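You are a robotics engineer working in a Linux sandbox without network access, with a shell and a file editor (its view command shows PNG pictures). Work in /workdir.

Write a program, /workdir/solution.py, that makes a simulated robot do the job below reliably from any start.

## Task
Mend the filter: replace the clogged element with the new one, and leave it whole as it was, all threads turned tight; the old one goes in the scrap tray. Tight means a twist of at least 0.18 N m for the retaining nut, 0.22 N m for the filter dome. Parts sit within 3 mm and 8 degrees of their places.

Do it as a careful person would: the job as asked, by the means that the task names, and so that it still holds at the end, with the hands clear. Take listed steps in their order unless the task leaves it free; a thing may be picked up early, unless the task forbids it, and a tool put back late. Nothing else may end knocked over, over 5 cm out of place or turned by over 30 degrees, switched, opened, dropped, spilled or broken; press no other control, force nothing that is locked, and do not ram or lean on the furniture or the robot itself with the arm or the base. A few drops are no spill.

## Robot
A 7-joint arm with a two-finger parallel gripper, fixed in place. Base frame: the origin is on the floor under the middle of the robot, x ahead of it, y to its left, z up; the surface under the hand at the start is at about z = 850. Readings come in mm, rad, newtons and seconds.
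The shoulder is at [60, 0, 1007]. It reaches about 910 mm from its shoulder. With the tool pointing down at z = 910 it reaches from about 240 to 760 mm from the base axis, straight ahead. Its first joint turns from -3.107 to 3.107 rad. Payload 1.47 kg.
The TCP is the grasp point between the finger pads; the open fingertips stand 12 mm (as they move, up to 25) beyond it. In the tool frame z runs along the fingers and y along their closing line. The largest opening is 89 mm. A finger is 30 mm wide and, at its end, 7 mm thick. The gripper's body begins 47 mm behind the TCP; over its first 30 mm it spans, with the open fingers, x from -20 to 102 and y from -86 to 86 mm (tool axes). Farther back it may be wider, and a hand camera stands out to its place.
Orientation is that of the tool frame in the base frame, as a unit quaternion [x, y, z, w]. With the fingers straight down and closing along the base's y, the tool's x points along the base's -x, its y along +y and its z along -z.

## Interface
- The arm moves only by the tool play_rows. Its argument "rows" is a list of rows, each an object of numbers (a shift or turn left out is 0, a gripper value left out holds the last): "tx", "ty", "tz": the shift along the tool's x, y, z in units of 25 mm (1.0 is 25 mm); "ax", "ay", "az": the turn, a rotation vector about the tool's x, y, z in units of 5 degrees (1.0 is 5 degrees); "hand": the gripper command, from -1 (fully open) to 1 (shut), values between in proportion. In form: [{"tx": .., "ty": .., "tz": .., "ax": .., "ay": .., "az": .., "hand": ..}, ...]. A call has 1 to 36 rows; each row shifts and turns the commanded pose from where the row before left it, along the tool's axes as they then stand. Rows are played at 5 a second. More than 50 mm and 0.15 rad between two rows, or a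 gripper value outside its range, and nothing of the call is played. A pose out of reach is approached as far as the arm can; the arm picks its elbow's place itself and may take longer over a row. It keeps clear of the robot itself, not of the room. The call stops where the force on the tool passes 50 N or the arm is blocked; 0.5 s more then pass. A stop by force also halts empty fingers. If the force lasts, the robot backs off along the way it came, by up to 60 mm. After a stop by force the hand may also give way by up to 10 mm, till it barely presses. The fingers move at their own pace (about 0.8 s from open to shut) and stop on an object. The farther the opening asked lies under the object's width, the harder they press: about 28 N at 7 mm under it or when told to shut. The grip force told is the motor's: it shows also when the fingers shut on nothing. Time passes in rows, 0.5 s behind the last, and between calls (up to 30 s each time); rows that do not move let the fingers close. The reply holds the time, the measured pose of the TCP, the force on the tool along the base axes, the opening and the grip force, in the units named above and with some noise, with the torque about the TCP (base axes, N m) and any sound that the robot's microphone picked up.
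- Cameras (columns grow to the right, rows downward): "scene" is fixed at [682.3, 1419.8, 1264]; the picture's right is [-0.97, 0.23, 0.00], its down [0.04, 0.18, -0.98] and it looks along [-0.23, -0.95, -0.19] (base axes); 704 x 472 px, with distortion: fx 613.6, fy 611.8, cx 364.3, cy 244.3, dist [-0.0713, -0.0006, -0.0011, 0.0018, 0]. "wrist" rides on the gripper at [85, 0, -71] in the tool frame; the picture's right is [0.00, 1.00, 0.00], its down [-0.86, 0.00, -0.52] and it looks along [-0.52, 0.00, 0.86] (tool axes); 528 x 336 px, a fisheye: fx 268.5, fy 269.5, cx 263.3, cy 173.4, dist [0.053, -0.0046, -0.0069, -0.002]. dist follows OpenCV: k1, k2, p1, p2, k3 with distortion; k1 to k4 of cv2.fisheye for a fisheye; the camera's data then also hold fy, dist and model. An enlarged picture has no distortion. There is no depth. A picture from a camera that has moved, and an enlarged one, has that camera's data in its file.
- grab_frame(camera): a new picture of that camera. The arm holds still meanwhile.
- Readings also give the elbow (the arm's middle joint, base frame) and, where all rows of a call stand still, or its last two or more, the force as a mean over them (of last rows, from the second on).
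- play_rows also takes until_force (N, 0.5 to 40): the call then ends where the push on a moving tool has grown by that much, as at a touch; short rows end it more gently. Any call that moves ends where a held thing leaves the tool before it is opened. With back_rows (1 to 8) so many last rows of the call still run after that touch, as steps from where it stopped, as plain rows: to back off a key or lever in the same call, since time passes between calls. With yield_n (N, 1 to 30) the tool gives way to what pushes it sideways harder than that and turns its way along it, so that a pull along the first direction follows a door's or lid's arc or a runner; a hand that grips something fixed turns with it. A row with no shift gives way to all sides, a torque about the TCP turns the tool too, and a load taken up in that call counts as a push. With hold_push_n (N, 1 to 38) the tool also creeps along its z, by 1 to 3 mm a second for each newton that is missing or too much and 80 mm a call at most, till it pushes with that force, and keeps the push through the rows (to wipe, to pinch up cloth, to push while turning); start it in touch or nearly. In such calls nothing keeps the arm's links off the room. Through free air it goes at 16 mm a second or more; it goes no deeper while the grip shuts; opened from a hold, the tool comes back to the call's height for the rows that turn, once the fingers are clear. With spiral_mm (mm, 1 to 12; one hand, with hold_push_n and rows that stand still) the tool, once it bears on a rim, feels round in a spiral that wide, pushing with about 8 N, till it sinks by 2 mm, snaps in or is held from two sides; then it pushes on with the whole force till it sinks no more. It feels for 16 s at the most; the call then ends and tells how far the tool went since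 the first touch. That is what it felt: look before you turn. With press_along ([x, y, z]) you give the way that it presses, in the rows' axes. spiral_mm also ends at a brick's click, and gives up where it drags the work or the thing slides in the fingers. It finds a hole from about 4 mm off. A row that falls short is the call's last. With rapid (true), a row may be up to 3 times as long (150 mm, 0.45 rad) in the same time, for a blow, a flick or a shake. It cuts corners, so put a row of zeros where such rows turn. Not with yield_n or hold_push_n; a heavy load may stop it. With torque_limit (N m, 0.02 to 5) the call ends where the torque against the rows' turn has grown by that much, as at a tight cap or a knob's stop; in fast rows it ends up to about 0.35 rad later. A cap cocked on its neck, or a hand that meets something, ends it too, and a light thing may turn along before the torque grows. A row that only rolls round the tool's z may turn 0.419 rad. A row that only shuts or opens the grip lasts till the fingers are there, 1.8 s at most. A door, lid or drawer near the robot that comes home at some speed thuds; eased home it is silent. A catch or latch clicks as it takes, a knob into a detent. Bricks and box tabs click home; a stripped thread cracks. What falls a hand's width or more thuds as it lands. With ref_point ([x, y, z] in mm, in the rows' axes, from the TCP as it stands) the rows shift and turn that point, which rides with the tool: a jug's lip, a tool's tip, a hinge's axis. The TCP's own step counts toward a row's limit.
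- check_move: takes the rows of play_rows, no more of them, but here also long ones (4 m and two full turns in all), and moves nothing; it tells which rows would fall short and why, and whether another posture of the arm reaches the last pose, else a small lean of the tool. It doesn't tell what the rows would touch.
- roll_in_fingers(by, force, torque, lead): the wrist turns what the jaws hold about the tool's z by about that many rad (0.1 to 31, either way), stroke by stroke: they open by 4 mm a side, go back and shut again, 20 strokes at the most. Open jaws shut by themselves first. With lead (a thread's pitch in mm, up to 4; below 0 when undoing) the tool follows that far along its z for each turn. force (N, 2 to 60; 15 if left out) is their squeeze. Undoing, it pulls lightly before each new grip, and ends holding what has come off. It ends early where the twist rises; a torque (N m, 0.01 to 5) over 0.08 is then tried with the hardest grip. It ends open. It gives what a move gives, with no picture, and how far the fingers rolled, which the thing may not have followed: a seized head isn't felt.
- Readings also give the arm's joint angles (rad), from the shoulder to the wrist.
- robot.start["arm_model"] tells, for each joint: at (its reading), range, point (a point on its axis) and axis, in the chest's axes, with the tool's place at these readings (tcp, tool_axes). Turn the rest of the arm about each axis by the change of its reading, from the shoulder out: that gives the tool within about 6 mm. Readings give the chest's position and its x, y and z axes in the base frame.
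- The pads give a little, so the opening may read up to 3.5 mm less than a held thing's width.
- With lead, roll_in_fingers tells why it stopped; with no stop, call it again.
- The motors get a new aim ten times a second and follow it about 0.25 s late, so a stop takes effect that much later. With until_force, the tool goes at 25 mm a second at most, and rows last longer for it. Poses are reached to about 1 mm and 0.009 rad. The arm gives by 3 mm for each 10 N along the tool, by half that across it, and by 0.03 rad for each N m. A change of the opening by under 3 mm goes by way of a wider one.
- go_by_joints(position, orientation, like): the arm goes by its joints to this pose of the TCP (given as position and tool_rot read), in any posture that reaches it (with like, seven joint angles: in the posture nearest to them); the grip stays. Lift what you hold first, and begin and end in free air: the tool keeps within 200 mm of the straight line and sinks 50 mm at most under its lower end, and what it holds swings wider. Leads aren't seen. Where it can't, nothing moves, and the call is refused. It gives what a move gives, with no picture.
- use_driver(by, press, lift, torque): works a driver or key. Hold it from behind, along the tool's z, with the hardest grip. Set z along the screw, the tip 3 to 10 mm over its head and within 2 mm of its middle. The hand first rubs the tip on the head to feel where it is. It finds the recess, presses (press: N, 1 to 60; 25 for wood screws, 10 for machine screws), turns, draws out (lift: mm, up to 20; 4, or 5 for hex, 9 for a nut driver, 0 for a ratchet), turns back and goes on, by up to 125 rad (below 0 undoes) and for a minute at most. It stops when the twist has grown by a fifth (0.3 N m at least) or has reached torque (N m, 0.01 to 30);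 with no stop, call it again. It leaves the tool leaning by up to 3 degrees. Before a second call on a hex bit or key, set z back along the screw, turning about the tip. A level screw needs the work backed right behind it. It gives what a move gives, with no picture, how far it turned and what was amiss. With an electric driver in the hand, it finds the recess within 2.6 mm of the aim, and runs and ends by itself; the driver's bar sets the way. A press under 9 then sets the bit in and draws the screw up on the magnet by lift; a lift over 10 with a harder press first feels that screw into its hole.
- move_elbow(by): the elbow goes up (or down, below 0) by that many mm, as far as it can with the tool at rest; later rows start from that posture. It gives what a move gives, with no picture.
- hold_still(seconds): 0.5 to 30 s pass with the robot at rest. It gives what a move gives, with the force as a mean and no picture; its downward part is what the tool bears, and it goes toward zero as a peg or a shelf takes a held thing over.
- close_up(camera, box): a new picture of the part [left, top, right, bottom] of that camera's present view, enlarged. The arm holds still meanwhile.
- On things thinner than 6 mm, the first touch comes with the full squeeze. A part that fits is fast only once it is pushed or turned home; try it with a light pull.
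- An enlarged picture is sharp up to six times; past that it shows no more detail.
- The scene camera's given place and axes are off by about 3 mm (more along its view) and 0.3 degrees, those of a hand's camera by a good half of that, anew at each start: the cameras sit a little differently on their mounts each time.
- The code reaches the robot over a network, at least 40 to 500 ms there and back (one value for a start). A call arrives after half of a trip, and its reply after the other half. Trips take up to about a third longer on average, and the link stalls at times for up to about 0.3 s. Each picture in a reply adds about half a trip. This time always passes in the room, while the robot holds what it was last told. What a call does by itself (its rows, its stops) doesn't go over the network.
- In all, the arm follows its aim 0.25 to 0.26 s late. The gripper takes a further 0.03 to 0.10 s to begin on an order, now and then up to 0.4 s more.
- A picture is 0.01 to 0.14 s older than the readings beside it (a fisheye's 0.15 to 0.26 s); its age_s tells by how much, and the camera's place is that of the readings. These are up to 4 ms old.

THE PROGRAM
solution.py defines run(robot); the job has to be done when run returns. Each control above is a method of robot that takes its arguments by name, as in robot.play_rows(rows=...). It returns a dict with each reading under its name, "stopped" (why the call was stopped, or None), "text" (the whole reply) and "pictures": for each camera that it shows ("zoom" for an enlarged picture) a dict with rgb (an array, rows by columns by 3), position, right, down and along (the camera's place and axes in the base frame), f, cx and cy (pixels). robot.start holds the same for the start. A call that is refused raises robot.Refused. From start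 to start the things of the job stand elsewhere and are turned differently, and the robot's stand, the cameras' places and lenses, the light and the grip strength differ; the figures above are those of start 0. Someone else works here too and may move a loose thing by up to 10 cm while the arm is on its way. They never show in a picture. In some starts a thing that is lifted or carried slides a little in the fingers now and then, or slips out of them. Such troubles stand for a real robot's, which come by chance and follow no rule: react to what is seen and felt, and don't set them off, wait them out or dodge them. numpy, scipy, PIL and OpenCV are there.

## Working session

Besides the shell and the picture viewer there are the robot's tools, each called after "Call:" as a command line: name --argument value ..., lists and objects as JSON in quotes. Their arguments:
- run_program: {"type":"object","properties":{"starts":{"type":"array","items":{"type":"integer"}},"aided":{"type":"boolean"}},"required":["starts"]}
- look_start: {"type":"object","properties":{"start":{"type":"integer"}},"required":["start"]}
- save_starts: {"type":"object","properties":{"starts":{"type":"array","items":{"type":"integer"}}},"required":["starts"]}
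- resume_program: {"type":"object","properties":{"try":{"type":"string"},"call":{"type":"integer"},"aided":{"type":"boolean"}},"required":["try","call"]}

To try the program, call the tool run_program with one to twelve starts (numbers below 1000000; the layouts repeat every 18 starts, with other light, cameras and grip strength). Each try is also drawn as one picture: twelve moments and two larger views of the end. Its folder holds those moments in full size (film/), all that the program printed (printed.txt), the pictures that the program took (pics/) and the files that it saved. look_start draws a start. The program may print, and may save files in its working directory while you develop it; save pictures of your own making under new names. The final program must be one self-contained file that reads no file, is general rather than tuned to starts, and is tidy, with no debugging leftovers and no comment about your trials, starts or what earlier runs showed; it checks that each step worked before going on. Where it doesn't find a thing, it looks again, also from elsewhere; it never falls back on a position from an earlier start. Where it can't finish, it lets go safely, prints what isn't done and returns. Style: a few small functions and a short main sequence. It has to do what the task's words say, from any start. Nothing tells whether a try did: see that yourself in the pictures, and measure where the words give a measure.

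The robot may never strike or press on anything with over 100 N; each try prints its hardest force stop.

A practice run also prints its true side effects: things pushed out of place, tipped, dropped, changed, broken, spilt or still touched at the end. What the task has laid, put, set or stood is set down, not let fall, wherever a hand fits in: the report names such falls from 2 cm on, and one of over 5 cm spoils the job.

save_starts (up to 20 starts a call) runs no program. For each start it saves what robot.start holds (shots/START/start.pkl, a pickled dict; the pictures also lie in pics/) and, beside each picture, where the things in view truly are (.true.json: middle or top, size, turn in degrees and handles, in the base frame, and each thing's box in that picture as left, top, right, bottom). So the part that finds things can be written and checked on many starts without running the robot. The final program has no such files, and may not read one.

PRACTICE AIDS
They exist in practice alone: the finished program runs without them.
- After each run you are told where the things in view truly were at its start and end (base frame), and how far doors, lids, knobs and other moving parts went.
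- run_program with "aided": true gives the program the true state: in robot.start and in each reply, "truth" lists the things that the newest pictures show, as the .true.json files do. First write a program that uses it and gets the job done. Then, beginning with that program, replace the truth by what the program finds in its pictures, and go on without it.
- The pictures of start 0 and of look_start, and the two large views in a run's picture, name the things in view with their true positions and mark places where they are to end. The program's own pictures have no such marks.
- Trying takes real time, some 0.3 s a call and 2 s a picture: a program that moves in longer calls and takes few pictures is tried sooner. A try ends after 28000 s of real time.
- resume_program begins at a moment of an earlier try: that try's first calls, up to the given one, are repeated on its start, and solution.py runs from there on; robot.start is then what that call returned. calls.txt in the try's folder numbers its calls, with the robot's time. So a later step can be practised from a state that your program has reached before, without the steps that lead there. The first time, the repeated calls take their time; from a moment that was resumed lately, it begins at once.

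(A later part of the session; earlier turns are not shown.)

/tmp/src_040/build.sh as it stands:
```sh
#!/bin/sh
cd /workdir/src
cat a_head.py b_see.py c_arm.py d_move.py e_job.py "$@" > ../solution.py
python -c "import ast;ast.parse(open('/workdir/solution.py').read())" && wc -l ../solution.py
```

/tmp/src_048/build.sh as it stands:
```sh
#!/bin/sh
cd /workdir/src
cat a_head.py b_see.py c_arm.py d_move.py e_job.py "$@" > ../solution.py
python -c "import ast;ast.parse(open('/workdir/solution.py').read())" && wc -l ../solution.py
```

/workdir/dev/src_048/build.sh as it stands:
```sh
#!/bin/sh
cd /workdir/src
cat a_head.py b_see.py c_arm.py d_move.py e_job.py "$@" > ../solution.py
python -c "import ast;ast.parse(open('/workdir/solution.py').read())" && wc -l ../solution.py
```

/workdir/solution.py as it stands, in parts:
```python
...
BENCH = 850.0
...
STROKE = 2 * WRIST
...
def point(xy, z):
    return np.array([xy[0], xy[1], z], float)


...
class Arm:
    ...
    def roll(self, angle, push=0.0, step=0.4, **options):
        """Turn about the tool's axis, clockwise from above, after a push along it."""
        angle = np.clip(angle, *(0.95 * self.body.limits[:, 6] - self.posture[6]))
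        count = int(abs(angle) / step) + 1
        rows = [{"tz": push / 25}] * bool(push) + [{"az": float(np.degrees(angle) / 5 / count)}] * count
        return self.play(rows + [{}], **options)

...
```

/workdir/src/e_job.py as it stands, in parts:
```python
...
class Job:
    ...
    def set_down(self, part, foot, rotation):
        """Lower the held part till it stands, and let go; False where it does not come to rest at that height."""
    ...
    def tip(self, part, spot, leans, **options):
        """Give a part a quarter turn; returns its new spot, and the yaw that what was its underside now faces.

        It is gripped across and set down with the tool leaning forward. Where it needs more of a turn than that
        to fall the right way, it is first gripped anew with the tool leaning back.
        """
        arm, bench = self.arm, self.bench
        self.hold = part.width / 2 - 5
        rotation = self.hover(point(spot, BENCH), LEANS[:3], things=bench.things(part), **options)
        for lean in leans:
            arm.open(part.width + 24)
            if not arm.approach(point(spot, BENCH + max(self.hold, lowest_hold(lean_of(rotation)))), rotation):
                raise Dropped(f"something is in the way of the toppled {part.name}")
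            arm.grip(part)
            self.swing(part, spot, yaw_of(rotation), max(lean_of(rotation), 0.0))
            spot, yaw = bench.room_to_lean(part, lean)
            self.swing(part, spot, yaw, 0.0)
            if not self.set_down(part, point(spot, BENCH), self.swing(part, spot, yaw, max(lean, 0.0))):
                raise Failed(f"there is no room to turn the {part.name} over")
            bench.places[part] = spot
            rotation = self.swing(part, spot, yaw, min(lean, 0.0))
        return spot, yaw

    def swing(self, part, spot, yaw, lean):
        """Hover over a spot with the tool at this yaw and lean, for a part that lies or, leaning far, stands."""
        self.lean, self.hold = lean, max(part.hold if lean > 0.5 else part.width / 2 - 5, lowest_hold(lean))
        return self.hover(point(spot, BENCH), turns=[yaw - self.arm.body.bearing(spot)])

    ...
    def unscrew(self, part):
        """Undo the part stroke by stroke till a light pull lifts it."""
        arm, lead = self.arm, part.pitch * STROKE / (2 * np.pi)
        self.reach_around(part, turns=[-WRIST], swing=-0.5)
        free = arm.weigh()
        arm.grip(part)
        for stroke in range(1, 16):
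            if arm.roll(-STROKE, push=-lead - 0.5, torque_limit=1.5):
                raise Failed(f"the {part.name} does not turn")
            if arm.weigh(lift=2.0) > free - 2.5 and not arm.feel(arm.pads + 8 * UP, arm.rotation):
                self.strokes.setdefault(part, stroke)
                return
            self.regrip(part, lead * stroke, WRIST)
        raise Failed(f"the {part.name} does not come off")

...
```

```bash
cd /workdir/src; cat b_see.py c_arm.py; cat dbg.py; cat ../dev/sm.sh
```

```text
# ---------------------------------------------------------------- seeing

class View:
    """A picture as log brightness, blueness and redness, with the camera that took it."""

    def __init__(self, picture, correction=np.zeros(6)):
        self.picture = picture
        self.eye = np.array(picture["position"]) + correction[:3]
        self.axes = Rotation.from_rotvec(correction[3:]).apply([picture[k] for k in ("right", "down", "along")])
        smooth = cv2.GaussianBlur(picture["rgb"].astype(np.float32), (0, 0), 0.7)
        r, g, b = cv2.split(np.log(smooth + 12))
        self.tones = np.dstack([(r + g + b) / 3, b - (r + g) / 2, r - (g + b) / 2])
        self.tones[..., 1:] -= np.median(self.tones[..., 1:], (0, 1))

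    def pixels(self, points):
        lens = self.picture
        x, y, z = np.moveaxis((points - self.eye) @ self.axes.T, -1, 0)
        off_axis = np.hypot(x, y) + 1e-9
        angle = np.arctan2(off_axis, z)
        k = lens.get("dist", np.zeros(4))
        if lens.get("model") == "fisheye":
            radius = angle * np.polyval([*k[::-1], 1], angle ** 2)
        else:
            radius = np.tan(angle) * np.polyval([k[1], k[0], 1], np.tan(angle) ** 2)
        scale = np.where(angle < 1.1, radius, 99) / off_axis
        return np.stack([lens["cx"] + lens["f"] * x * scale, lens["cy"] + lens.get("fy", lens["f"]) * y * scale], -1)

    def sample(self, xy, z):
        """The tones at a grid of places at height z; nan outside the picture."""
        uv = self.pixels(np.dstack([xy, np.full(xy.shape[:2], z)])).astype(np.float32)
        return cv2.remap(self.tones, uv[..., 0], uv[..., 1], cv2.INTER_LINEAR, borderValue=(np.nan,) * 3)

    def probe(self, xy):
        """A function that samples (toward the camera, sideways, height) around each place of the grid."""
        front = self.eye[:2] - xy
        front /= np.linalg.norm(front, axis=-1, keepdims=True) + 1e-6
        side = front[..., ::-1] * [-1, 1]
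        return lambda *spots: np.array([self.sample(xy + f * front + s * side, BENCH + h) for f, s, h in spots])


def filter_score(view, xy):
    """A blue nut on a dull element on a black block."""
    at = view.probe(xy)
    nut = at((0, -9, 98), (0, 9, 98), (-7, 0, 101), (10, 0, 97)).mean(0)
    beside = np.median(at((0, -22, 98), (0, 22, 98), (-26, 0, 105)), 0)
    body = at((16, -7, 62), (16, 7, 62)).mean(0)
    block = at((26, -12, 40), (26, 12, 40), (32, -16, 22), (32, 16, 22), (32, 0, 18)).mean(0)
    bench = np.median(at((85, 0, 0), (65, -60, 0), (65, 60, 0)), 0)
    return (ramp((nut - np.maximum(beside, body))[..., 1], 0.3)
            * ramp((bench - block)[..., 0], 0.9) * ramp((body - block)[..., 0], 0.35))


def post_score(view, xy, step):
    """An upright 45 mm profile: a dark groove in each face that is seen, and its two outlines."""
    at = view.probe(xy)
    lines = {s: at(*[(0, s, h) for h in range(30, 400, 40)])[..., 0] for s in (-9, -3, 0, 3, 9)}
    seen = np.maximum(np.isfinite(lines[0]).sum(0), 3)
    groove = ramp(np.minimum(lines[-9], lines[9]) - lines[0], 0.6).sum(0) / seen
    edge = ramp(np.abs(lines[-3] - lines[3]), 0.3).sum(0) / seen
    front = (view.eye[:2] - xy) / (distance(view.eye, xy)[..., None] + 1e-6)
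    best = 0
    for turn in np.arange(0, np.pi / 2, np.pi / 24):
        normals = np.array([(np.cos(a), np.sin(a)) for a in turn + np.arange(4) * np.pi / 2])
        grooves = weights = outlines = 0
        for n, m in zip(normals, np.roll(normals, 1, 0)):
            weight = np.clip(front @ n - 0.3, 0, 1)
            grooves += weight * np.roll(groove, -np.round(22 * n / step).astype(int), (0, 1))
            is_outline = (front @ n) * (front @ m) < 0
            outlines += is_outline * np.roll(edge, -np.round(22 * (n + m) / step).astype(int), (0, 1))
            weights += weight
        best = np.maximum(best, grooves / (weights + 1e-6) * outlines / 2)
    return cv2.dilate(best * (distance(view.eye, xy) > 50), np.ones((3, 3)))


def edge_field(view, centre, reach, step, z):
    """The picture's edges on a level grid, as complex numbers: strength up to 1, and twice the way across them."""
    flat = view.sample(grid(centre, reach, step), z)
    dx, dy = np.gradient(cv2.GaussianBlur(flat, (0, 0), 0.35 / step), step, axis=(0, 1))
    slope = np.nan_to_num(dx + 1j * dy)
    power = (np.abs(slope) ** 2).sum(2)
    return (slope ** 2).sum(2) / (power + 4e-4) * np.minimum(power / 0.25, 1) ** 0.15


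def ring_score(view, centre, reach, step, radius, z):
    """How well the picture's edges follow a level circle, for centres on a grid."""
    spokes = grid((0, 0), radius + 2 * step, step) @ [1, 1j]
    ring = np.clip(1 - np.abs(np.abs(spokes) - radius) / step, 0, 1)
    edges = edge_field(view, centre, (round(reach / step) + len(ring) // 2) * step, step, z)
    return fftconvolve(edges, ring / ring.sum() * np.exp(-2j * np.angle(spokes)), "valid").real


def fit_rings(view, part, foot, reach, step=0.2):
    """The axis of an upright part near foot, and how well it fits, from 0 to 1."""
    scores = [ring_score(view, foot, reach, step, radius, foot[2] + height) for radius, height in part.rings]
    return peak(grid(foot, reach, step), np.mean(scores, 0))


def is_tinted(part, top, side):
    """Whether these tones suit a part: only the nut is blue, only the clogged element brown."""
    return ((top[..., 1] > 0.18) == (part is NUT)) & (side[..., 2] > 0.2 if part is OLD else side[..., 2] < 0.35)


def has_colour(view, part, xy):
    """Whether an upright part at these places would show its colour."""
    at, radius, half = view.probe(xy), part.width / 2, part.height / 2
    top = at((radius - 5, 0, part.height), (0, radius - 5, part.height), (0, 5 - radius, part.height)).mean(0)
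    return is_tinted(part, top, at((radius, 0, half), (radius - 2, 7, half), (radius - 2, -7, half)).mean(0))


def part_score(view, part, centre, reach):
    """How well an upright part on the bench fits, for places 2.5 mm apart."""
    edges = np.mean([ring_score(view, centre, reach, 1.25, radius, BENCH + height) for radius, height in part.rings], 0)
    return cv2.dilate(edges.clip(0), np.ones((3, 3)))[::2, ::2] * has_colour(view, part, grid(centre, reach, 2.5))


def fit_lying(view, part, near, reach, step=0.7):
    """The middle of a part that lies on its side, the heading of its top, and how well it fits.

    Seen from above it shows a ribbed band between two cross edges, and an outline on either side.
    """
    radius, (first, last) = part.width / 2, part.ribs
    square = grid((0, 0), 0.7 * max(part.height, part.width), step) @ [1, 1j]
    margin, xy = len(square) // 2 * step, grid(near, reach, step)
    crest, waist = (edge_field(view, near, round(reach / step) * step + margin, step, BENCH + height * radius)
                    for height in (1.9, 1.1))
    tones = cv2.GaussianBlur(view.sample(xy, BENCH + radius), (0, 0), 3 / step)
    best = []
    for heading in np.arange(24) * np.pi / 12:
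        local = -square * np.exp(-1j * heading)
        along, aside = local.real + part.height / 2, local.imag / radius
        wanted = [(crest, (np.abs(along - rim) < 1.1) & (np.abs(aside) < 0.65)) for rim in part.ribs]
        wanted += [(-crest, (first + 1 < along) & (along < last - 1) & (np.abs(aside) < 0.65))]
        wanted += [(-waist, (0 < along) & (along < part.height) & (np.abs(aside - side) < 0.1)) for side in (-1, 1)]
        fits = [fftconvolve((edges * np.exp(-2j * heading)).real, mask / mask.sum(), "valid") for edges, mask in wanted]
        middle, fit = peak(xy, np.clip(fits, 0, 1).prod(0) ** 0.2 * is_tinted(part, tones, tones))
        best.append((middle, heading, fit))
    return max(best, key=lambda found: found[2])


def is_upside_down(view, middle):
    """Whether the nut shows the chamfer round the mouth of its thread."""
    return ring_score(view, middle, 0.4, 0.2, 4.9, BENCH + NUT.height).max() > 0.52


def is_free(view, spot):
    """Whether the bench is plain on the camera's side of a spot."""
    xy = grid(spot, 45, 2.5)
    tones = view.sample(xy, BENCH + 10)[(distance(xy, spot) < 45) & ((xy - spot) @ (view.eye[:2] - spot) > 0)]
    return (np.abs(tones - np.nanmedian(tones, 0)) > (0.7, 0.3, 0.3)).any(1).mean() < 0.05


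def fit_tray(views, near, reach):
    """The middle of the red tray, or None."""
    xy = grid(near, reach, 2.0)
    red = np.nansum([np.sign(view.sample(xy, BENCH + TRAY_RIM)[..., 2] - 0.45) for view in views], 0) > 0
    outlines, _ = cv2.findContours(red.astype(np.uint8), cv2.RETR_EXTERNAL, cv2.CHAIN_APPROX_SIMPLE)
    for outline in sorted(outlines, key=cv2.contourArea, reverse=True)[:1]:
        (column, row), sides, _ = cv2.minAreaRect(outline)
        if 40 < min(sides) and max(sides) < 72:
            return xy[round(row), round(column)]


def bare_bench(view, xy, centre):
    """The cells of the grid that belong to the featureless surface around centre; hue tells it from the floor."""
    flat = cv2.GaussianBlur(view.sample(xy, BENCH), (5, 5), 1) * [1, 4, 4]
    slope = np.linalg.norm(np.gradient(flat, axis=(0, 1)), axis=(0, -1))
    smooth = (slope < 0.038) & (flat[..., 0] > np.nanmedian(flat[..., 0]) - 0.9)
    _, labels = cv2.connectedComponents(cv2.erode(smooth.astype(np.uint8), np.ones((3, 3))), connectivity=4)
    sizes = np.bincount(labels[distance(xy, centre) < 150], minlength=labels.max() + 1)
    return (labels > 0) & (sizes[labels] > 0.25 * sizes[1:].max(initial=0))


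# ---------------------------------------------------------------- the arm's shape

class Body:
    """Kinematics from the robot's own model, and spheres that cover forearm and hand."""

    # (joint, along its axis, radius) and (x, y, z in the tool frame, radius)
    LINKS = np.array([(3, 0, 55), (3, -45, 55), (5, -35, 48)] + [(4, -s, 46) for s in range(0, 301, 30)])
    HAND = np.array([(0, 0, -250, 48), (0, 0, -200, 48), (0, 0, -150, 48), (0, 0, -100, 46), (-48, 0, -90, 28),
                     (50, 0, -95, 18), (85, 0, -71, 28), (0, 38, -62, 28), (0, -38, -62, 28), (0, 45, -35, 22),
                     (0, -45, -35, 22), (0, 22, 2, 18), (0, -22, 2, 18)])
    # the robot's mast and its head, and the unseen room behind it
    STAND = [Pillar(-100, 172, 30), Pillar(-90, 177, 105, 1600, 1480), Pillar(-3000, 0, 2680)]

    def __init__(self, start):
        model, chest = start["arm_model"], np.array(start["chest position"])
        self.at = np.array(model["at"])
        self.limits = np.array(model["range"]).T * 0.98
        self.pivots = np.array(model["point"] + [model["tcp"]]) + chest
        self.axes = np.array(model["axis"]) / np.linalg.norm(model["axis"], axis=1, keepdims=True)
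        self.tool = np.array(model["tool_axes"]).T
        self.shoulder = self.pivots[0]

    def forward(self, q):
        """For postures (..., 7): the joints' points followed by the TCP, their axes, the tool's frame."""
        turns = Rotation.from_rotvec(((q - self.at)[..., None] * self.axes).reshape(-1, 3)).as_matrix()
        turns = turns.reshape(q.shape + (3, 3))
        frame = np.broadcast_to(np.eye(3), q.shape[:-1] + (3, 3))
        points, axes = [np.broadcast_to(self.shoulder, q.shape[:-1] + (3,))], []
        for i in range(7):
            frame = frame @ turns[..., i, :, :]
            axes.append(frame @ self.axes[i])
            points.append(points[-1] + frame @ (self.pivots[i + 1] - self.pivots[i]))
        return np.stack(points, -2), np.stack(axes, -2), frame @ self.tool

    def swivel(self, points):
        """How far the elbow is swung to the left of the upright plane through shoulder and wrist."""
        out = points[..., 5, :] - self.shoulder
        left = np.cross(UP, out)
        above = np.cross(out, left) / np.linalg.norm(out, axis=-1, keepdims=True)
        elbow = points[..., 3, :] - self.shoulder
        return np.arctan2((elbow * left).sum(-1), (elbow * above).sum(-1))

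    def bearing(self, place):
        return np.arctan2(place[..., 1] - self.shoulder[1], place[..., 0] - self.shoulder[0])

    def inverse(self, places, frames, swivels, q=None):
        """Postures for n tool poses and elbow swivels, and which of them are well within reach."""
        if q is None:
            roll = self.bearing(places) - np.arctan2(frames[:, 1, 0], frames[:, 0, 0])
            q = np.stack(np.broadcast_arrays(self.bearing(places) + swivels, 0.5, -1.5 * swivels, 1.3, 0, 1.2,
                                             (roll + np.pi) % (2 * np.pi) - np.pi), -1)
        for _ in range(16):
            points, _, tool = self.forward(q[:, None] + 1e-5 * np.eye(8, 7, -1))
            miss = np.concatenate([(points[..., 7, :] - places[:, None]) / 300,
                                   (tool - frames[:, None]).reshape(len(q), 8, 9),
                                   (self.swivel(points) - swivels[:, None])[..., None]], -1)
            slope = (miss[:, 1:] - miss[:, :1]) / 1e-5
            step = np.linalg.solve(slope @ slope.swapaxes(1, 2) + 1e-4 * np.eye(7), slope @ miss[:, 0, :, None])[..., 0]
            q = np.clip(q - step / np.maximum(1, np.abs(step).max(1, keepdims=True) / 0.5), *self.limits)
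        return q, (np.abs(miss[:, 0]).max(1) < 1e-3) & (q[:, 3] < 2.85)

    def rooms(self, q, obstacles):
        """Gaps between each sphere and the nearest of some pillars."""
        points, axes, tool = self.forward(q)
        joint = self.LINKS[:, 0]
        centres = np.concatenate([points[..., joint, :] + axes[..., joint, :] * self.LINKS[:, 1:2],
                                  points[..., 7:, :] + self.HAND[:, :3] @ tool.swapaxes(-1, -2)], -2)[..., None, :]
        obstacles = np.reshape(obstacles, (-1, 5))
        aside = distance(centres, obstacles) - obstacles[:, 2]
        above = np.maximum(centres[..., 2] - obstacles[:, 3], obstacles[:, 4] - centres[..., 2])
        gaps = np.where((aside > 0) & (above > 0), np.hypot(aside, above), np.maximum(aside, above))
        return gaps.min(-1, initial=500) - np.r_[self.LINKS[:, 2], self.HAND[:, 3]]

    def ease(self, q, obstacles):
        """Postures that lead straight away from the obstacles until there is room."""
        path = [q]
        while self.rooms(path[-1], obstacles).min() < 20 and len(path) < 40:
            crowding = np.exp(-self.rooms(path[-1] + 1e-3 * np.eye(8, 7, -1), obstacles) / 8).sum(1)
            slope = crowding[1:] - crowding[0]
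            path.append(np.clip(path[-1] - 0.015 * slope / np.linalg.norm(slope), *self.limits))
        return path[:0:-8][::-1]

    def legs(self, starts, stops, ends, groups, wanted):
        """For straight moves in joint space on the way between two ends: the room to spare, and the most lean.

        Each group of obstacles is to get the wanted room, or what it has at the ends; the TCP is not to sink.
        """
        q = np.linspace(starts, stops, int(np.abs(stops - starts).max() / 0.09) + 8)
        points, _, tool = self.forward(q)
        spare = np.min([self.rooms(q, group).min((0, -1)) - min(self.rooms(ends, group).min() - 3, wanted)
                        for group in [*groups, self.STAND]], 0)
        sinks = points[..., 7, 2].min(0) < self.forward(ends)[0][:, 7, 2].min() - 9
        return np.where(sinks, -1, spare), np.arccos(-tool[..., 2, 2].max(0) * 0.999)

    def stations(self, q, toward, count):
        """Random postures of the same kind as q, high above the bench, between q and a bearing."""
        start = self.bearing(self.forward(q)[0][7])
        bearing = start + random.random(count) * (toward - start) + random.normal(0, 0.45, count)
        out = np.stack([np.cos(bearing), np.sin(bearing), 0 * bearing], -1)
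        out *= random.triangular(160, 180, 480, (count, 1))
        places = point(self.shoulder, HIGH) + out + random.triangular(5, 15, 120, (count, 1)) * UP
        frames = attitude(bearing + random.uniform(-2.8, 2.8, count)).as_matrix()
        seeds = q + np.outer(bearing - start, np.eye(7)[0])
        postures, reached = self.inverse(places, frames, random.normal(0, 0.3, count), seeds)
        return postures[reached]

    def direct(self, q0, q1, groups):
        """Postures that lead the TCP straight from q0 to q1, or None."""
        for count in 2, 3, 5:
            path = np.linspace(q0, q1, count)
            points, _, tool = self.forward(path)
            path, reached = self.inverse(np.linspace(*points[[0, -1], 7], count), tool, self.swivel(points), path)
            if reached[1:-1].all() and self.legs(path[:-1], path[1:], path[[0, -1]], groups, 30)[0].min() > 0:
                return list(path[1:])

    def detour(self, q0, q1, post):
        """Postures high above the bench that lead from q0 round the post to q1, or None."""
        ends = np.array([q0, q1])
        near, far = self.bearing(self.forward(ends)[0][:, 7])
        tucked = np.array([near + 0.3 * np.sign(near - far), -0.4, 0, 1.8, 0, 1.8, 0])
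        scattered = random.normal(np.vstack([np.linspace(q0, q1, 500), np.linspace(q0, tucked, 2500)]), 0.3)
        nodes = np.vstack([self.stations(q0, far, 80), self.stations(tucked, far, 80), self.stations(q1, near, 80),
                           np.clip(random.permutation(scattered), *(0.95 * self.limits))])
        heights, room = self.forward(nodes)[0][:, 7, 2], self.rooms(nodes, post + self.STAND).min(1)
        nodes = np.vstack([ends, nodes[(heights > HIGH) & (heights < HIGH + 200) & (room > 15)][:240]])
        length = np.linalg.norm(nodes[:, None] - nodes, axis=-1)
        linked = (length.argsort().argsort() < 12) | (random.random(length.shape) < 0.04)
        linked[:2] = True
        pairs, costs = np.argwhere(np.triu(linked | linked.T, 1)), np.zeros_like(length)
        for batch in np.array_split(pairs[length[tuple(pairs.T)].argsort()], 40):
            i, j = batch.T
            spare, lean = self.legs(nodes[i], nodes[j], ends, [post], 15)
            costs[i, j] = (spare > 0) * (0.3 + length[i, j] + lean ** 5 + np.clip(20 - spare, 0, None) / 10)
        _, after = dijkstra(costs, directed=False, indices=1, return_predecessors=True)
        path = [0]
        while after[path[-1]] >= 0:
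            path.append(after[path[-1]])
        return list(nodes[path[1:]]) or None


# ======== development hooks
import time as _time, traceback as _tb
np.set_printoptions(precision=2, suppress=True, linewidth=200)
_print = print
_log = open('log.txt', 'w')
def print(*a):
    _print(*a, file=_log, flush=True)
    if not str(a[0]).startswith(('#', '==', '  ')): _print(*a)
_S = {"n": 0, "truth": {}}


class _Spy:
    def __init__(self, robot):
        self._r = robot; self.start = robot.start; self.Refused = robot.Refused
        self._truth(robot.start)

    def _truth(self, r):
        for t in r.get("truth") or []:
            if "centre" not in t: continue
            old = _S["truth"].get(t["name"]); new = (np.array(t["centre"]), t["tilt"])
            if old is None or np.abs(old[0] - new[0]).max() > (1.5 if t["name"] in ("leaflet", "scrap tray") else 25) or abs(old[1] - new[1]) > 10:
                print("      TRUTH", t["name"], t["centre"], "tilt", t["tilt"])
                _S["truth"][t["name"]] = new

    def __getattr__(self, name):
        def call(**k):
            _S["n"] += 1
            try:
                r = getattr(self._r, name)(**k)
            except self.Refused as e:
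                print(f"#{_S['n']} {name} REFUSED {e} {k.get('position')} like {np.array(k.get('like', 0))} from {_S['arm'].posture}"); raise
            if "position" in r:
                R = Rotation.from_quat(r["tool_rot"]).as_matrix(); arm = _S.get("arm")
                x = [l[:110] for l in r["text"].split("\n") if l.strip() and not l.startswith(("chest", "elbow", "joints allow", "t:", "position", "tool_rot", "force", "mean force", "wrist_t", "opening", "gripper_f", "joint ang", "stops so", "hardest"))]
                q = np.array(r["joint angles"])
                extra = f"sw {arm.body.swivel(arm.body.forward(q)[0]):.2f} room {arm.body.rooms(q, arm.post).min():.0f}" if arm else ""
                opts = {a: b for a, b in k.items() if a not in ("rows", "position", "orientation", "like")}
                print(f"#{_S['n']} {name[:4]}{len(k.get('rows', []))} {opts or ''} t{r['t']} {r['position']} y{np.degrees(np.arctan2(R[1,0],R[0,0])):.0f} l{np.round(R[:2,2]*1000).astype(int)} F{r.get('mean force', r['force'])} T{r['wrist_torque'][2]} o{r['opening']} g{r['gripper_force']} j7 {q[6]:.2f} {extra} {'; '.join(x)}")
            else:
                print(f"#{_S['n']} {name}")
            self._truth(r)
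            return r
        return call


def _trace(owner, name, show=lambda *a, **k: ""):
    f = getattr(owner, name) if not isinstance(owner, dict) else owner[name]
    def g(*a, **k):
        names = [x.name for x in a if isinstance(x, Part)]
        if not isinstance(owner, dict): print("==", name, *names)
        r = f(*a, **k)
        print("  ->", name, *names, show(r, *a, **k))
        return r
    if isinstance(owner, dict): owner[name] = g
    else: setattr(owner, name, g)


_G = globals()
_trace(_G, "fit_rings", lambda r, v, p, foot, *a: f"foot {foot} d {r[0]-foot[:2]} fit {r[1]:.2f}")
_trace(_G, "is_free", lambda r, *a: r)
_hc = has_colour
def has_colour(view, part, xy):
    if xy.size == 2: print("  colour", view.probe(xy)((part.width / 2, 0, part.height / 2)).ravel(), _hc(view, part, xy))
    return _hc(view, part, xy)
_trace(_G, "fit_tray", lambda r, *a: r)
_trace(_G, "find_post", lambda r, arm, s: np.array(arm.post))
_trace(_G, "find_filter", lambda r, *a: r)
_trace(_G, "calibrate", lambda r, arm, a: f"{r} MOUNT {arm.mount[:3].round(3).tolist()+arm.mount[3:].round(5).tolist()}")
_trace(Bench, "survey", lambda r, b, **k: {p.name: v for p, v in b.places.items()})
_trace(Body, "detour", lambda r, *a: r and len(r))
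_trace(Bench, "free_spot", lambda r, *a: r)
for _n in ("park", "scrap", "fetch", "pick", "unscrew", "put_on", "tighten", "screw_on", "sits", "set_down"):
    _trace(Job, _n, lambda r, *a, **k: r)
_init = Arm.__init__
def _arm_init(self, robot):
    _init(self, robot); _S["arm"] = self
Arm.__init__ = _arm_init
_ls = least_squares
def least_squares(*a, **k):
    r = _ls(*a, **k); k["loss"] == "cauchy" and print("  residuals", r.fun[6:]); return r
_run = run
def run(robot):
    try:
        _run(_Spy(robot))
    except Exception:
        print('\n'.join(l for l in _tb.format_exc().split('\n') if not set(l) <= set(' ~^'))[-160:])
def _nut(arm, part=NUT):
    return [(t["centre"], t["tilt"]) for t in arm.reply.get("truth", []) if t["name"] == part.name]
_qt = Job.tip
def _qt2(self, part, spot, lean, **k):
    print("== tip", part.name, spot, lean, k, "truth", _nut(self.arm, part))
    r = _qt(self, part, spot, lean, **k); print("tip", part.name[:7], len(lean), "call", _S["n"], "tilt", [t[1] for t in _nut(self.arm, part)]); return r
Job.tip = _qt2
_trace(_G, "is_upside_down", lambda r, *a: r)
_trace(_G, "fit_lying", lambda r, *a: r)
_trace(Job, "spy", lambda r, *a: r)
_trace(Job, "is_scrapped", lambda r, *a: r)
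_trace(Bench, "room_to_lean", lambda r, *a: r)
#!/bin/sh
# short summary of the notable events of a batch
for d in /workdir/runs/$1_*; do
echo "$(basename $d): $(grep -c '^#' $d/log.txt) calls; minroom $(grep -o 'room -\?[0-9]*' $d/log.txt | cut -d' ' -f2 | tail -n +3 | sort -n | head -1); spirals $(grep -c spiral_mm $d/log.txt); surveys $(grep -c '== survey' $d/log.txt); detours $(grep -c '== detour' $d/log.txt); $(grep -E -- '-> .* False|slipped|missed|no longer|REFUSED|leant|passed its limit|crack' $d/log.txt | sed 's/  -> //; s/^\(#[0-9]*\).*\(REFUSED\|leant\|passed its limit\|crack\).*/\1 \2/' | cut -c1-50 | tr '\n' ';') $(grep -E 'TRUTH .* tilt ([3-9][0-9]|1[0-9][0-9])' $d/log.txt | tail -1) $(grep -c 'TRUTH leaflet' $d/log.txt)/$(grep -c 'TRUTH scrap tray' $d/log.txt)"
done
```

```bash
cd /workdir/src; cat > /tmp/e.py <<'EOF'
import sys; sys.path.insert(0,'/workdir/src'); from ed import *
sub('e_job.py', '''            if not self.set_down(part, point(spot, BENCH), self.swing(part, spot, yaw, max(lean, 0.0))):
''', '''            rotation = self.swing(part, spot, yaw, max(lean, 0.0))
            if not any(self.set_down(part, point(spot, BENCH), rotation) for _ in range(2)):
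''')
sub('e_job.py', '''        for stroke in range(1, 16):
            if arm.roll(-STROKE''', '''        for stroke in range(1, 16):
            self.strokes[part] = max(stroke, self.strokes.get(part, 0))
            if arm.roll(-STROKE''')
sub('e_job.py', '''                self.strokes.setdefault(part, stroke)
''', '')
EOF
python /tmp/e.py; awk 'length>120' [a-e]_*.py; ./build.sh; python -m pyflakes ../solution.py 2>&1 | head; cat x_topple.py; cat ../dev/lean.py
```

```text
1129 ../solution.py
python3.13: No module named pyflakes
def _topple(job, part):
    arm, bench = job.arm, job.bench
    bench.places[part] = None
    spot, yaw = bench.room_to_lean(part, 0.85)
    turns = [yaw - arm.body.bearing(spot)]
    job.lean = 0.0
    job.hover(point(spot, BENCH), turns=turns)
    job.lean = 0.85
    job.hold += 10
    rotation = job.hover(point(spot, BENCH), turns=turns)
    arm.feel(point(spot, BENCH + job.hold + 8), rotation, step=5)
    arm.open(part.width + 24); arm.play([{}] * 3)
    arm.rise(CLEAR + 20)
    job.lean = 0.0
    job.hover(point(spot, BENCH), turns=turns)
_scrap = Job.scrap
def _scrap2(self, part):
    if not _S.get("old"):
        _S["old"] = 1; _topple(self, part); raise Dropped("harness toppled the old one")
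    _scrap(self, part)
Job.scrap = _scrap2
_install = Job.install
def _inst(self, part):
    try:
        if part is NUT:
            self.arm.open(54); self.bench.survey()
            self.tip(NUT, self.spy(NUT, self.bench.places[NUT])[0], [-0.5, 0.85])
        elif self.fetch(part):
            self.bench.places[part] = None
            _topple(self, part)
    except Dropped as e: print("harness:", e); self.arm.open(part.width + 24)
    self.bench.places[part] = None
    _install(self, part)
Job.install = _inst
import os,sys,pickle; os.environ['OMP_NUM_THREADS']=os.environ['OPENBLAS_NUM_THREADS']='1'
from lib import *
for _f in ('d_move','e_job'): exec(open(f'/workdir/src/{_f}.py').read())
np.set_printoptions(precision=2,suppress=True,linewidth=200)
LEAF={0:(622,150,-143),1:(642,142,-122),2:(723,155,-119),3:(741,140,-131),4:(753,88,-127),5:(574,227,-134),6:(608,182,-138),7:(681,149,-124),8:(572,268,-117),9:(524,160,-155),12:(703,97,-121),13:(512,141,-135),14:(684,477,-40),17:(633,117,-116)}
def leaf(s):
    x,y,a=LEAF[s]; a=np.radians(a); u=np.array([np.cos(a),np.sin(a)]); v=np.array([-u[1],u[0]])
    return [Pillar(*(np.array([x,y])+i*u+j*v),6,BENCH+min(265,10+(j+96)*265/130)) for i in np.linspace(-145,145,25) for j in np.linspace(-91,91,16)]
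def one(s):
    class R: start=start(s)
    job=Job(Arm(R)); a,b=job.arm,job.bench; st=pickle.load(open(f'/tmp/state{s}.pkl','rb'))
    for k in 'axis xy tray bare covered'.split(): setattr(b,k,st[k])
    b.places[NEW]=st['new']; a.tall=[Pillar(*p) for p in st['tall']]; a.post=[Pillar(*p) for p in st['post']]
    b.places[DOME]=b.free_spot([])
    L=leaf(s) if s in LEAF else []; o=[]
    for lean in (-.5,.85):
        t0=time.time(); spot,yaw=b.room_to_lean(NEW,lean); dt=time.time()-t0
        R_=attitude(np.array([yaw]*2),np.array([0,lean])); q,ok=a.body.inverse(point(spot,BENCH+16)-R_.apply(PAD*UP),R_.as_matrix(),np.zeros(2))
        o.append('%s t%.1f low %.0f leaf %.0f post %.0f q5 %.1f'%(spot.round(),yaw-a.body.bearing(spot),a.body.rooms(q,[p for p in b.things() if p not in a.tall]).min(),a.body.rooms(q,L).min(),a.body.rooms(q,a.post).min(),q[1,5]))
    return '%d %s %.1fs'%(s,' | '.join(o),dt)
from multiprocessing import Pool
with Pool(os.cpu_count()) as p: print('\n'.join(x for x in p.map(one,range(18),1) if x))
```

Call:
run_program --starts '[306,307,308,309,310,311,312,313,314,315,316,317]'

```text
start 306: the program ran to its end; ended at 598 s after 331 calls; force stops 0; side effects: none; picture: runs/055_start306/film.png
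truly, at the start (base frame, mm): new element middle [459.0, 417.0, 870.0], turned 35.0 degrees; retaining nut middle [495.0, 325.0, 943.0], turned -135.0 degrees; filter dome middle [495.0, 325.0, 922.0], turned -135.0 degrees; clogged element middle [495.0, 325.0, 916.0], turned -135.0 degrees; vac scrap top [414.0, 216.0, 854.0], turned -135.0 degrees; scrap tray middle [414.0, 216.0, 864.0], turned -135.0 degrees
truly, at the end (base frame, mm): new element middle [494.0, 326.0, 916.0], turned 26.0 degrees; retaining nut middle [495.0, 325.0, 943.0], turned 61.0 degrees; filter dome middle [495.0, 325.0, 922.0], turned 53.0 degrees; clogged element middle [416.0, 218.0, 874.0], turned -141.0 degrees; vac scrap top [414.0, 216.0, 854.0], turned -135.0 degrees; leaflet middle [622.0, 150.0, 983.0], turned -143.0 degrees; scrap tray middle [414.0, 216.0, 864.0], turned -135.0 degrees
Trying again: the filter dome slipped out.
The filter is mended.

start 307: the program ran to its end; ended at 635 s after 330 calls; force stops 0; side effects: none; picture: runs/055_start307/film.png
truly, at the start (base frame, mm): new element middle [513.0, 539.0, 870.0], turned 96.0 degrees; retaining nut middle [495.0, 325.0, 943.0], turned -135.0 degrees; filter dome middle [495.0, 325.0, 922.0], turned -135.0 degrees; clogged element middle [495.0, 325.0, 916.0], turned -135.0 degrees; vac scrap top [414.0, 216.0, 854.0], turned -135.0 degrees; leaflet middle [642.0, 141.0, 983.0], turned -122.0 degrees; scrap tray middle [414.0, 216.0, 864.0], turned -135.0 degrees
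truly, at the end (base frame, mm): new element middle [495.0, 325.0, 916.0], turned 82.0 degrees; retaining nut middle [495.0, 325.0, 943.0], turned 18.0 degrees; filter dome middle [495.0, 325.0, 922.0], turned 123.0 degrees; clogged element middle [416.0, 217.0, 874.0], turned -140.0 degrees; vac scrap top [414.0, 216.0, 854.0], turned -135.0 degrees; scrap tray middle [414.0, 216.0, 864.0], turned -135.0 degrees; leaflet middle [642.0, 141.0, 983.0], turned -122.0 degrees
Trying again: the filter dome slipped out.
The filter is mended.

start 308: the program ran to its end; ended at 680 s after 324 calls; force stops 0; side effects: none; picture: runs/055_start308/film.png
truly, at the start (base frame, mm): new element middle [629.0, 427.0, 870.0], turned 125.0 degrees; retaining nut middle [566.0, 325.0, 943.0], turned -135.0 degrees; filter dome middle [566.0, 325.0, 922.0], turned -135.0 degrees; clogged element middle [566.0, 325.0, 916.0], turned -135.0 degrees; vac scrap top [484.0, 216.0, 854.0], turned -135.0 degrees; scrap tray middle [484.0, 216.0, 864.0], turned -135.0 degrees; leaflet middle [723.0, 155.0, 983.0], turned -119.0 degrees
truly, at the end (base frame, mm): new element middle [566.0, 325.0, 916.0], turned 120.0 degrees; retaining nut middle [566.0, 325.0, 943.0], turned 42.0 degrees; filter dome middle [566.0, 325.0, 922.0], turned 58.0 degrees; clogged element middle [486.0, 217.0, 874.0], turned -141.0 degrees; vac scrap top [484.0, 216.0, 854.0], turned -135.0 degrees; scrap tray middle [484.0, 216.0, 864.0], turned -135.0 degrees; leaflet middle [723.0, 155.0, 983.0], turned -119.0 degrees
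The filter is mended.

start 309: the program ran to its end; ended at 626 s after 312 calls; force stops 0; side effects: none; picture: runs/055_start309/film.png
truly, at the start (base frame, mm): new element middle [602.0, 434.0, 870.0], turned 121.0 degrees; retaining nut middle [601.0, 290.0, 943.0], turned -135.0 degrees; filter dome middle [601.0, 290.0, 922.0], turned -135.0 degrees; clogged element middle [601.0, 290.0, 916.0], turned -135.0 degrees; vac scrap top [477.0, 380.0, 854.0], turned 122.0 degrees
truly, at the end (base frame, mm): new element middle [601.0, 289.0, 916.0], turned 111.0 degrees; retaining nut middle [601.0, 290.0, 943.0], turned 172.0 degrees; filter dome middle [601.0, 290.0, 922.0], turned 121.0 degrees; clogged element middle [476.0, 379.0, 874.0], turned -100.0 degrees; vac scrap top [477.0, 380.0, 854.0], turned 122.0 degrees; leaflet middle [741.0, 140.0, 983.0], turned -131.0 degrees; scrap tray middle [477.0, 380.0, 864.0], turned 122.0 degrees
The filter is mended.

start 310: the program ran to its end; ended at 579 s after 305 calls; force stops 0; side effects: none; picture: runs/055_start310/film.png
truly, at the start (base frame, mm): new element middle [683.0, 319.0, 870.0], turned -7.0 degrees; retaining nut middle [566.0, 255.0, 943.0], turned -135.0 degrees; filter dome middle [566.0, 255.0, 922.0], turned -135.0 degrees; clogged element middle [566.0, 255.0, 916.0], turned -135.0 degrees; vac scrap top [480.0, 381.0, 854.0], turned 34.0 degrees
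truly, at the end (base frame, mm): new element middle [565.0, 255.0, 916.0], turned 60.0 degrees; retaining nut middle [566.0, 255.0, 943.0], turned -1.0 degrees; filter dome middle [566.0, 255.0, 922.0], turned 79.0 degrees; clogged element middle [480.0, 383.0, 874.0], turned -97.0 degrees; vac scrap top [480.0, 381.0, 854.0], turned 34.0 degrees; scrap tray middle [480.0, 381.0, 864.0], turned 34.0 degrees; leaflet middle [753.0, 88.0, 983.0], turned -127.0 degrees
The filter is mended.

start 311: the program ran to its end; ended at 674 s after 318 calls; force stops 0; side effects: none; picture: runs/055_start311/film.png
truly, at the start (base frame, mm): new element middle [244.0, 415.0, 870.0], turned 132.0 degrees; retaining nut middle [424.0, 325.0, 943.0], turned -135.0 degrees; filter dome middle [424.0, 325.0, 922.0], turned -135.0 degrees; clogged element middle [424.0, 325.0, 916.0], turned -135.0 degrees; vac scrap top [327.0, 350.0, 854.0], turned 135.0 degrees; scrap tray middle [327.0, 350.0, 864.0], turned 135.0 degrees
truly, at the end (base frame, mm): new element middle [424.0, 325.0, 916.0], turned 71.0 degrees; retaining nut middle [424.0, 325.0, 943.0], turned 14.0 degrees; filter dome middle [424.0, 325.0, 922.0], turned 111.0 degrees; clogged element middle [328.0, 351.0, 874.0], turned -147.0 degrees; vac scrap top [327.0, 350.0, 854.0], turned 135.0 degrees; leaflet middle [574.0, 227.0, 983.0], turned -134.0 degrees; scrap tray middle [327.0, 350.0, 864.0], turned 135.0 degrees
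Trying again: the retaining nut slipped out.
The filter is mended.

start 312: the program ran to its end; ended at 647 s after 307 calls; force stops 0; side effects: none; picture: runs/055_start312/film.png
truly, at the start (base frame, mm): new element middle [426.0, 534.0, 870.0], turned 106.0 degrees; retaining nut middle [495.0, 396.0, 943.0], turned -135.0 degrees; filter dome middle [495.0, 396.0, 922.0], turned -135.0 degrees; clogged element middle [495.0, 396.0, 916.0], turned -135.0 degrees; vac scrap top [414.0, 286.0, 854.0], turned -135.0 degrees; scrap tray middle [414.0, 286.0, 864.0], turned -135.0 degrees; leaflet middle [608.0, 182.0, 983.0], turned -138.0 degrees
truly, at the end (base frame, mm): new element middle [495.0, 396.0, 916.0], turned 93.0 degrees; retaining nut middle [495.0, 396.0, 943.0], turned -49.0 degrees; filter dome middle [495.0, 396.0, 922.0], turned 56.0 degrees; clogged element middle [415.0, 289.0, 874.0], turned -139.0 degrees; vac scrap top [414.0, 286.0, 854.0], turned -135.0 degrees; scrap tray middle [414.0, 286.0, 864.0], turned -135.0 degrees; leaflet middle [608.0, 182.0, 983.0], turned -138.0 degrees
The filter is mended.

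start 313: the program ran to its end; ended at 569 s after 306 calls; force stops 0; side effects: none; picture: runs/055_start313/film.png
truly, at the start (base frame, mm): new element middle [405.0, 364.0, 870.0], turned 27.0 degrees; retaining nut middle [495.0, 325.0, 943.0], turned -135.0 degrees; filter dome middle [495.0, 325.0, 922.0], turned -135.0 degrees; clogged element middle [495.0, 325.0, 916.0], turned -135.0 degrees; vac scrap top [414.0, 216.0, 854.0], turned -135.0 degrees; scrap tray middle [414.0, 216.0, 864.0], turned -135.0 degrees; leaflet middle [681.0, 149.0, 983.0], turned -124.0 degrees
truly, at the end (base frame, mm): new element middle [495.0, 326.0, 916.0], turned 16.0 degrees; retaining nut middle [495.0, 325.0, 943.0], turned -57.0 degrees; filter dome middle [495.0, 325.0, 922.0], turned 129.0 degrees; clogged element middle [415.0, 217.0, 874.0], turned -118.0 degrees; vac scrap top [414.0, 216.0, 854.0], turned -135.0 degrees; scrap tray middle [414.0, 216.0, 864.0], turned -135.0 degrees; leaflet middle [681.0, 149.0, 983.0], turned -124.0 degrees
The filter is mended.

start 314: the program ran to its end; ended at 899 s after 427 calls; force stops 0; side effects: none; picture: runs/055_start314/film.png
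truly, at the start (base frame, mm): new element middle [383.0, 603.0, 870.0], turned -138.0 degrees; retaining nut middle [460.0, 431.0, 943.0], turned -135.0 degrees; filter dome middle [460.0, 431.0, 922.0], turned -135.0 degrees; clogged element middle [460.0, 431.0, 916.0], turned -135.0 degrees; vac scrap top [342.0, 477.0, 854.0], turned 170.0 degrees; leaflet middle [572.0, 268.0, 983.0], turned -117.0 degrees
truly, at the end (base frame, mm): new element middle [460.0, 431.0, 916.0], turned -152.0 degrees; retaining nut middle [460.0, 431.0, 943.0], turned -46.0 degrees; filter dome middle [460.0, 431.0, 922.0], turned 131.0 degrees; clogged element middle [341.0, 478.0, 874.0], turned -121.0 degrees; vac scrap top [342.0, 477.0, 854.0], turned 170.0 degrees; leaflet middle [572.0, 268.0, 983.0], turned -117.0 degrees; scrap tray middle [342.0, 477.0, 864.0], turned 170.0 degrees
Trying again: the retaining nut slipped out.
The filter is mended.

start 315: the program ran to its end; ended at 703 s after 312 calls; force stops 0; side effects: none; picture: runs/055_start315/film.png
truly, at the start (base frame, mm): new element middle [383.0, 485.0, 870.0], turned 68.0 degrees; retaining nut middle [424.0, 325.0, 943.0], turned -135.0 degrees; filter dome middle [424.0, 325.0, 922.0], turned -135.0 degrees; clogged element middle [424.0, 325.0, 916.0], turned -135.0 degrees; vac scrap top [302.0, 409.0, 854.0], turned 147.0 degrees; leaflet middle [524.0, 161.0, 983.0], turned -155.0 degrees; scrap tray middle [302.0, 409.0, 864.0], turned 147.0 degrees
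truly, at the end (base frame, mm): new element middle [425.0, 326.0, 916.0], turned 53.0 degrees; retaining nut middle [424.0, 325.0, 943.0], turned 92.0 degrees; filter dome middle [424.0, 325.0, 922.0], turned 138.0 degrees; clogged element middle [302.0, 412.0, 874.0], turned -119.0 degrees; vac scrap top [302.0, 409.0, 854.0], turned 147.0 degrees; leaflet middle [524.0, 161.0, 983.0], turned -155.0 degrees; scrap tray middle [302.0, 409.0, 864.0], turned 147.0 degrees
The filter is mended.

start 316: the program ran to its end; ended at 629 s after 333 calls; force stops 0; side effects: none; picture: runs/055_start316/film.png
truly, at the start (base frame, mm): new element middle [539.0, 516.0, 870.0], turned -41.0 degrees; retaining nut middle [495.0, 325.0, 943.0], turned -135.0 degrees; filter dome middle [495.0, 325.0, 922.0], turned -135.0 degrees; clogged element middle [495.0, 325.0, 916.0], turned -135.0 degrees; vac scrap top [349.0, 400.0, 854.0], turned 144.0 degrees; leaflet middle [672.0, 183.0, 983.0], turned -130.0 degrees
truly, at the end (base frame, mm): new element middle [495.0, 326.0, 916.0], turned -59.0 degrees; retaining nut middle [495.0, 325.0, 943.0], turned 64.0 degrees; filter dome middle [495.0, 325.0, 922.0], turned 128.0 degrees; clogged element middle [348.0, 402.0, 874.0], turned -96.0 degrees; vac scrap top [349.0, 400.0, 854.0], turned 144.0 degrees; leaflet middle [672.0, 183.0, 983.0], turned -130.0 degrees; scrap tray middle [349.0, 400.0, 864.0], turned 144.0 degrees
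The filter is mended.

start 317: the program ran to its end; ended at 579 s after 292 calls; force stops 0; side effects: none; picture: runs/055_start317/film.png
truly, at the start (base frame, mm): new element middle [417.0, 391.0, 870.0], turned -18.0 degrees; retaining nut middle [389.0, 290.0, 943.0], turned -135.0 degrees; filter dome middle [389.0, 290.0, 922.0], turned -135.0 degrees; clogged element middle [389.0, 290.0, 916.0], turned -135.0 degrees; vac scrap top [308.0, 180.0, 854.0], turned -135.0 degrees; leaflet middle [558.0, 90.0, 983.0], turned -148.0 degrees; scrap tray middle [308.0, 180.0, 864.0], turned -135.0 degrees
truly, at the end (base frame, mm): new element middle [389.0, 290.0, 916.0], turned -24.0 degrees; retaining nut middle [389.0, 290.0, 943.0], turned 69.0 degrees; filter dome middle [389.0, 290.0, 922.0], turned 135.0 degrees; clogged element middle [309.0, 180.0, 874.0], turned -141.0 degrees; vac scrap top [308.0, 180.0, 854.0], turned -135.0 degrees; scrap tray middle [308.0, 180.0, 864.0], turned -135.0 degrees; leaflet middle [558.0, 90.0, 983.0], turned -148.0 degrees
The filter is mended.
```

```bash
cd /workdir/runs; ls 055_start306; head -5 055_start306/calls.txt; for s in 306 307 311 314; do echo == $s; grep -n -i "left the tool\|slip" 055_start$s/calls.txt | head; cat 055_start$s/printed.txt; done
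```

```text
calls.txt
film
film.png
pics
printed.txt
solution.py
1 1.7 s play_rows
2 5.8 s go_by_joints
3 5.9 s grab_frame
4 8.0 s go_by_joints
5 9.6 s go_by_joints
== 306
Trying again: the filter dome slipped out.
The filter is mended.
== 307
Trying again: the filter dome slipped out.
The filter is mended.
== 311
Trying again: the retaining nut slipped out.
The filter is mended.
== 314
Trying again: the retaining nut slipped out.
The filter is mended.
```

View /workdir/runs/055_start314/film.png

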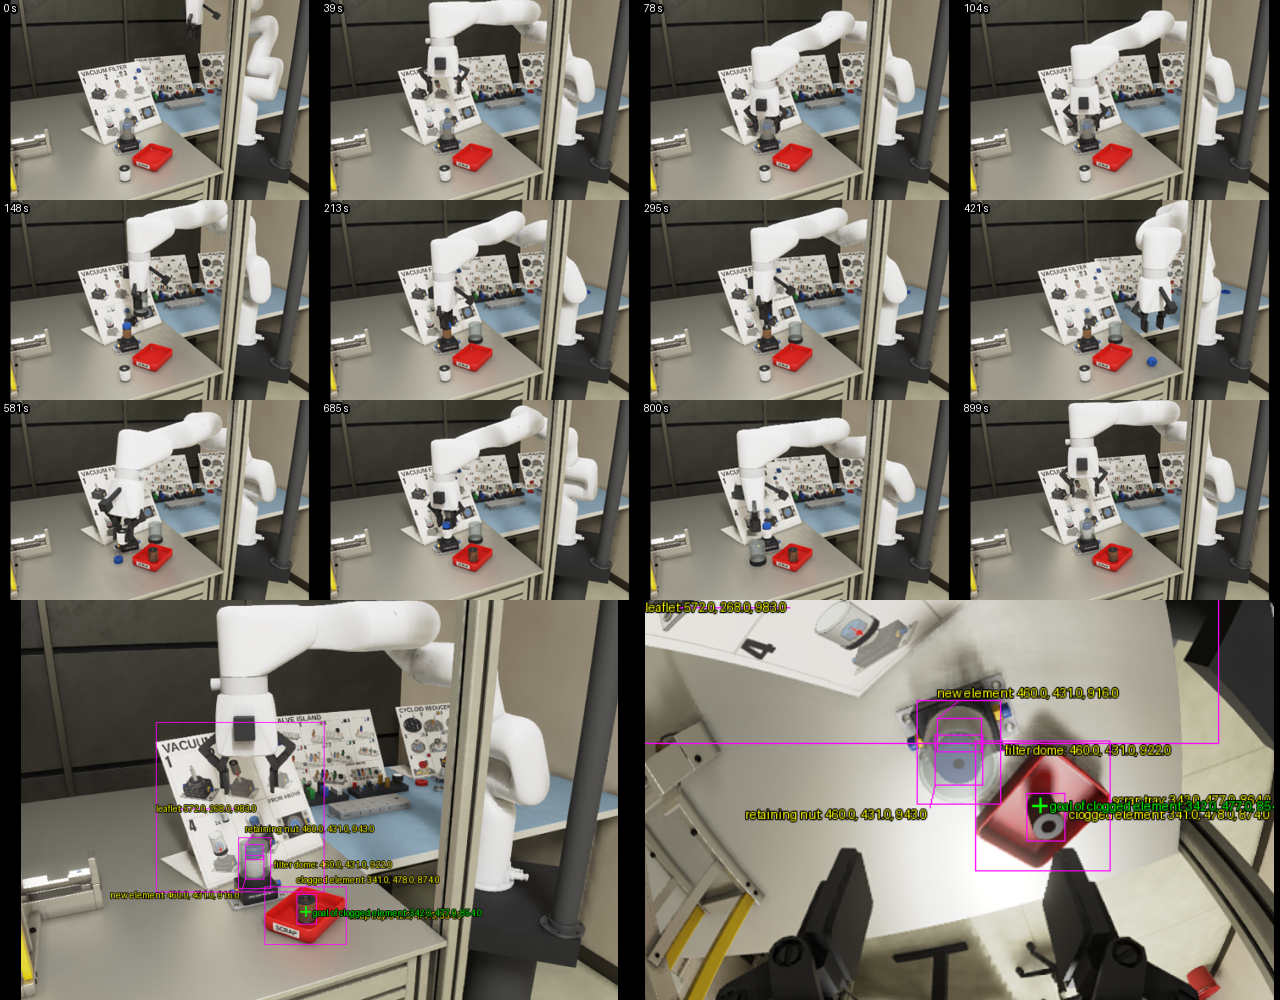

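```bash
cd /workdir/src; cp ../solution.py ../dev/solution_055_clean.py; rm -rf ../dev/src_055; cp -r . ../dev/src_055; ./build.sh dbg.py; cd ../runs; for s in 306 307 311 314; do echo == $s; awk '{printf "%s%s ", $1, substr($4,1,2)} END{print ""}' 055_start$s/calls.txt | sed 's/[0-9]*pl /./g; s/[0-9]*go /j/g'; done
```

```text
1229 ../solution.py
== 306
.j3gr jj6cl 7gr j9cl .j12cl j14cl jj17cl j19cl j21cl j23cl j25cl j27gr j29gr j31gr j33gr .j................................jj70gr ..j74gr j76gr j78gr j80gr .j83cl .j86cl .88cl ...jjjj96gr .......j.........................................................j163gr .......j....j177gr ......184gr .j187cl ..190cl ...jj196cl .......j205cl .j208cl .210cl ...j215cl ................................................................j281cl .j284cl ...288cl ...j293cl ...................................j330cl .
== 307
..j4gr j6gr .jj10cl 11gr j13cl .j16cl j18cl j20cl j22cl j24cl j26cl j28cl j30gr j32gr j34gr j36gr .j..............................j70gr ...j75gr j77gr j79gr j81gr .j84cl .j87cl .89cl ...j94gr .......j.........................................................j161gr .......j...j174gr ......181gr .j184cl ..187cl ...j192cl .........j203cl .j206cl .208cl ...jj214cl .................................................................j281cl .j284cl ..287cl ....j293cl ..................................j329cl .
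== 311
.j3gr jj.j8cl 9gr j11cl .j14cl j16cl j18cl j20cl j22cl j24cl j26cl j28gr j30gr j32gr j34gr .j...............................j69gr .......j...........................................................j138gr j.j142gr j144gr j146gr j148gr .j151cl .j154cl .156cl ...jj162gr .......jj...j176gr ......183gr .jjjj189cl .191cl ...j196cl .......j205cl .j208cl .210cl ...jj216cl ......................................................j272cl .j275cl .277cl ....j283cl ................................j317cl .
== 314
..j4gr j6gr j8cl 9gr j11cl .j14cl j16cl j18cl j20cl j22cl j24cl j26cl j28gr j30gr j32gr j34gr .j....................................jj75gr .........j.......................................................j.j144gr j146gr j148gr j150gr .j153cl j.....jjjj........j......jjj.jj......jj.j195cl j....jj.jj......jj.j216cl .j219cl .221cl ...jjjj229gr .......j.......j246gr ...j251gr ......258gr .j261cl ..264cl .....j271cl .......j280cl .j283cl .285cl ....j291cl ..................................................................j359cl .j362cl ..365cl ...j370cl j372gr .......j381cl .383cl ......j391cl .................................j426cl .
```

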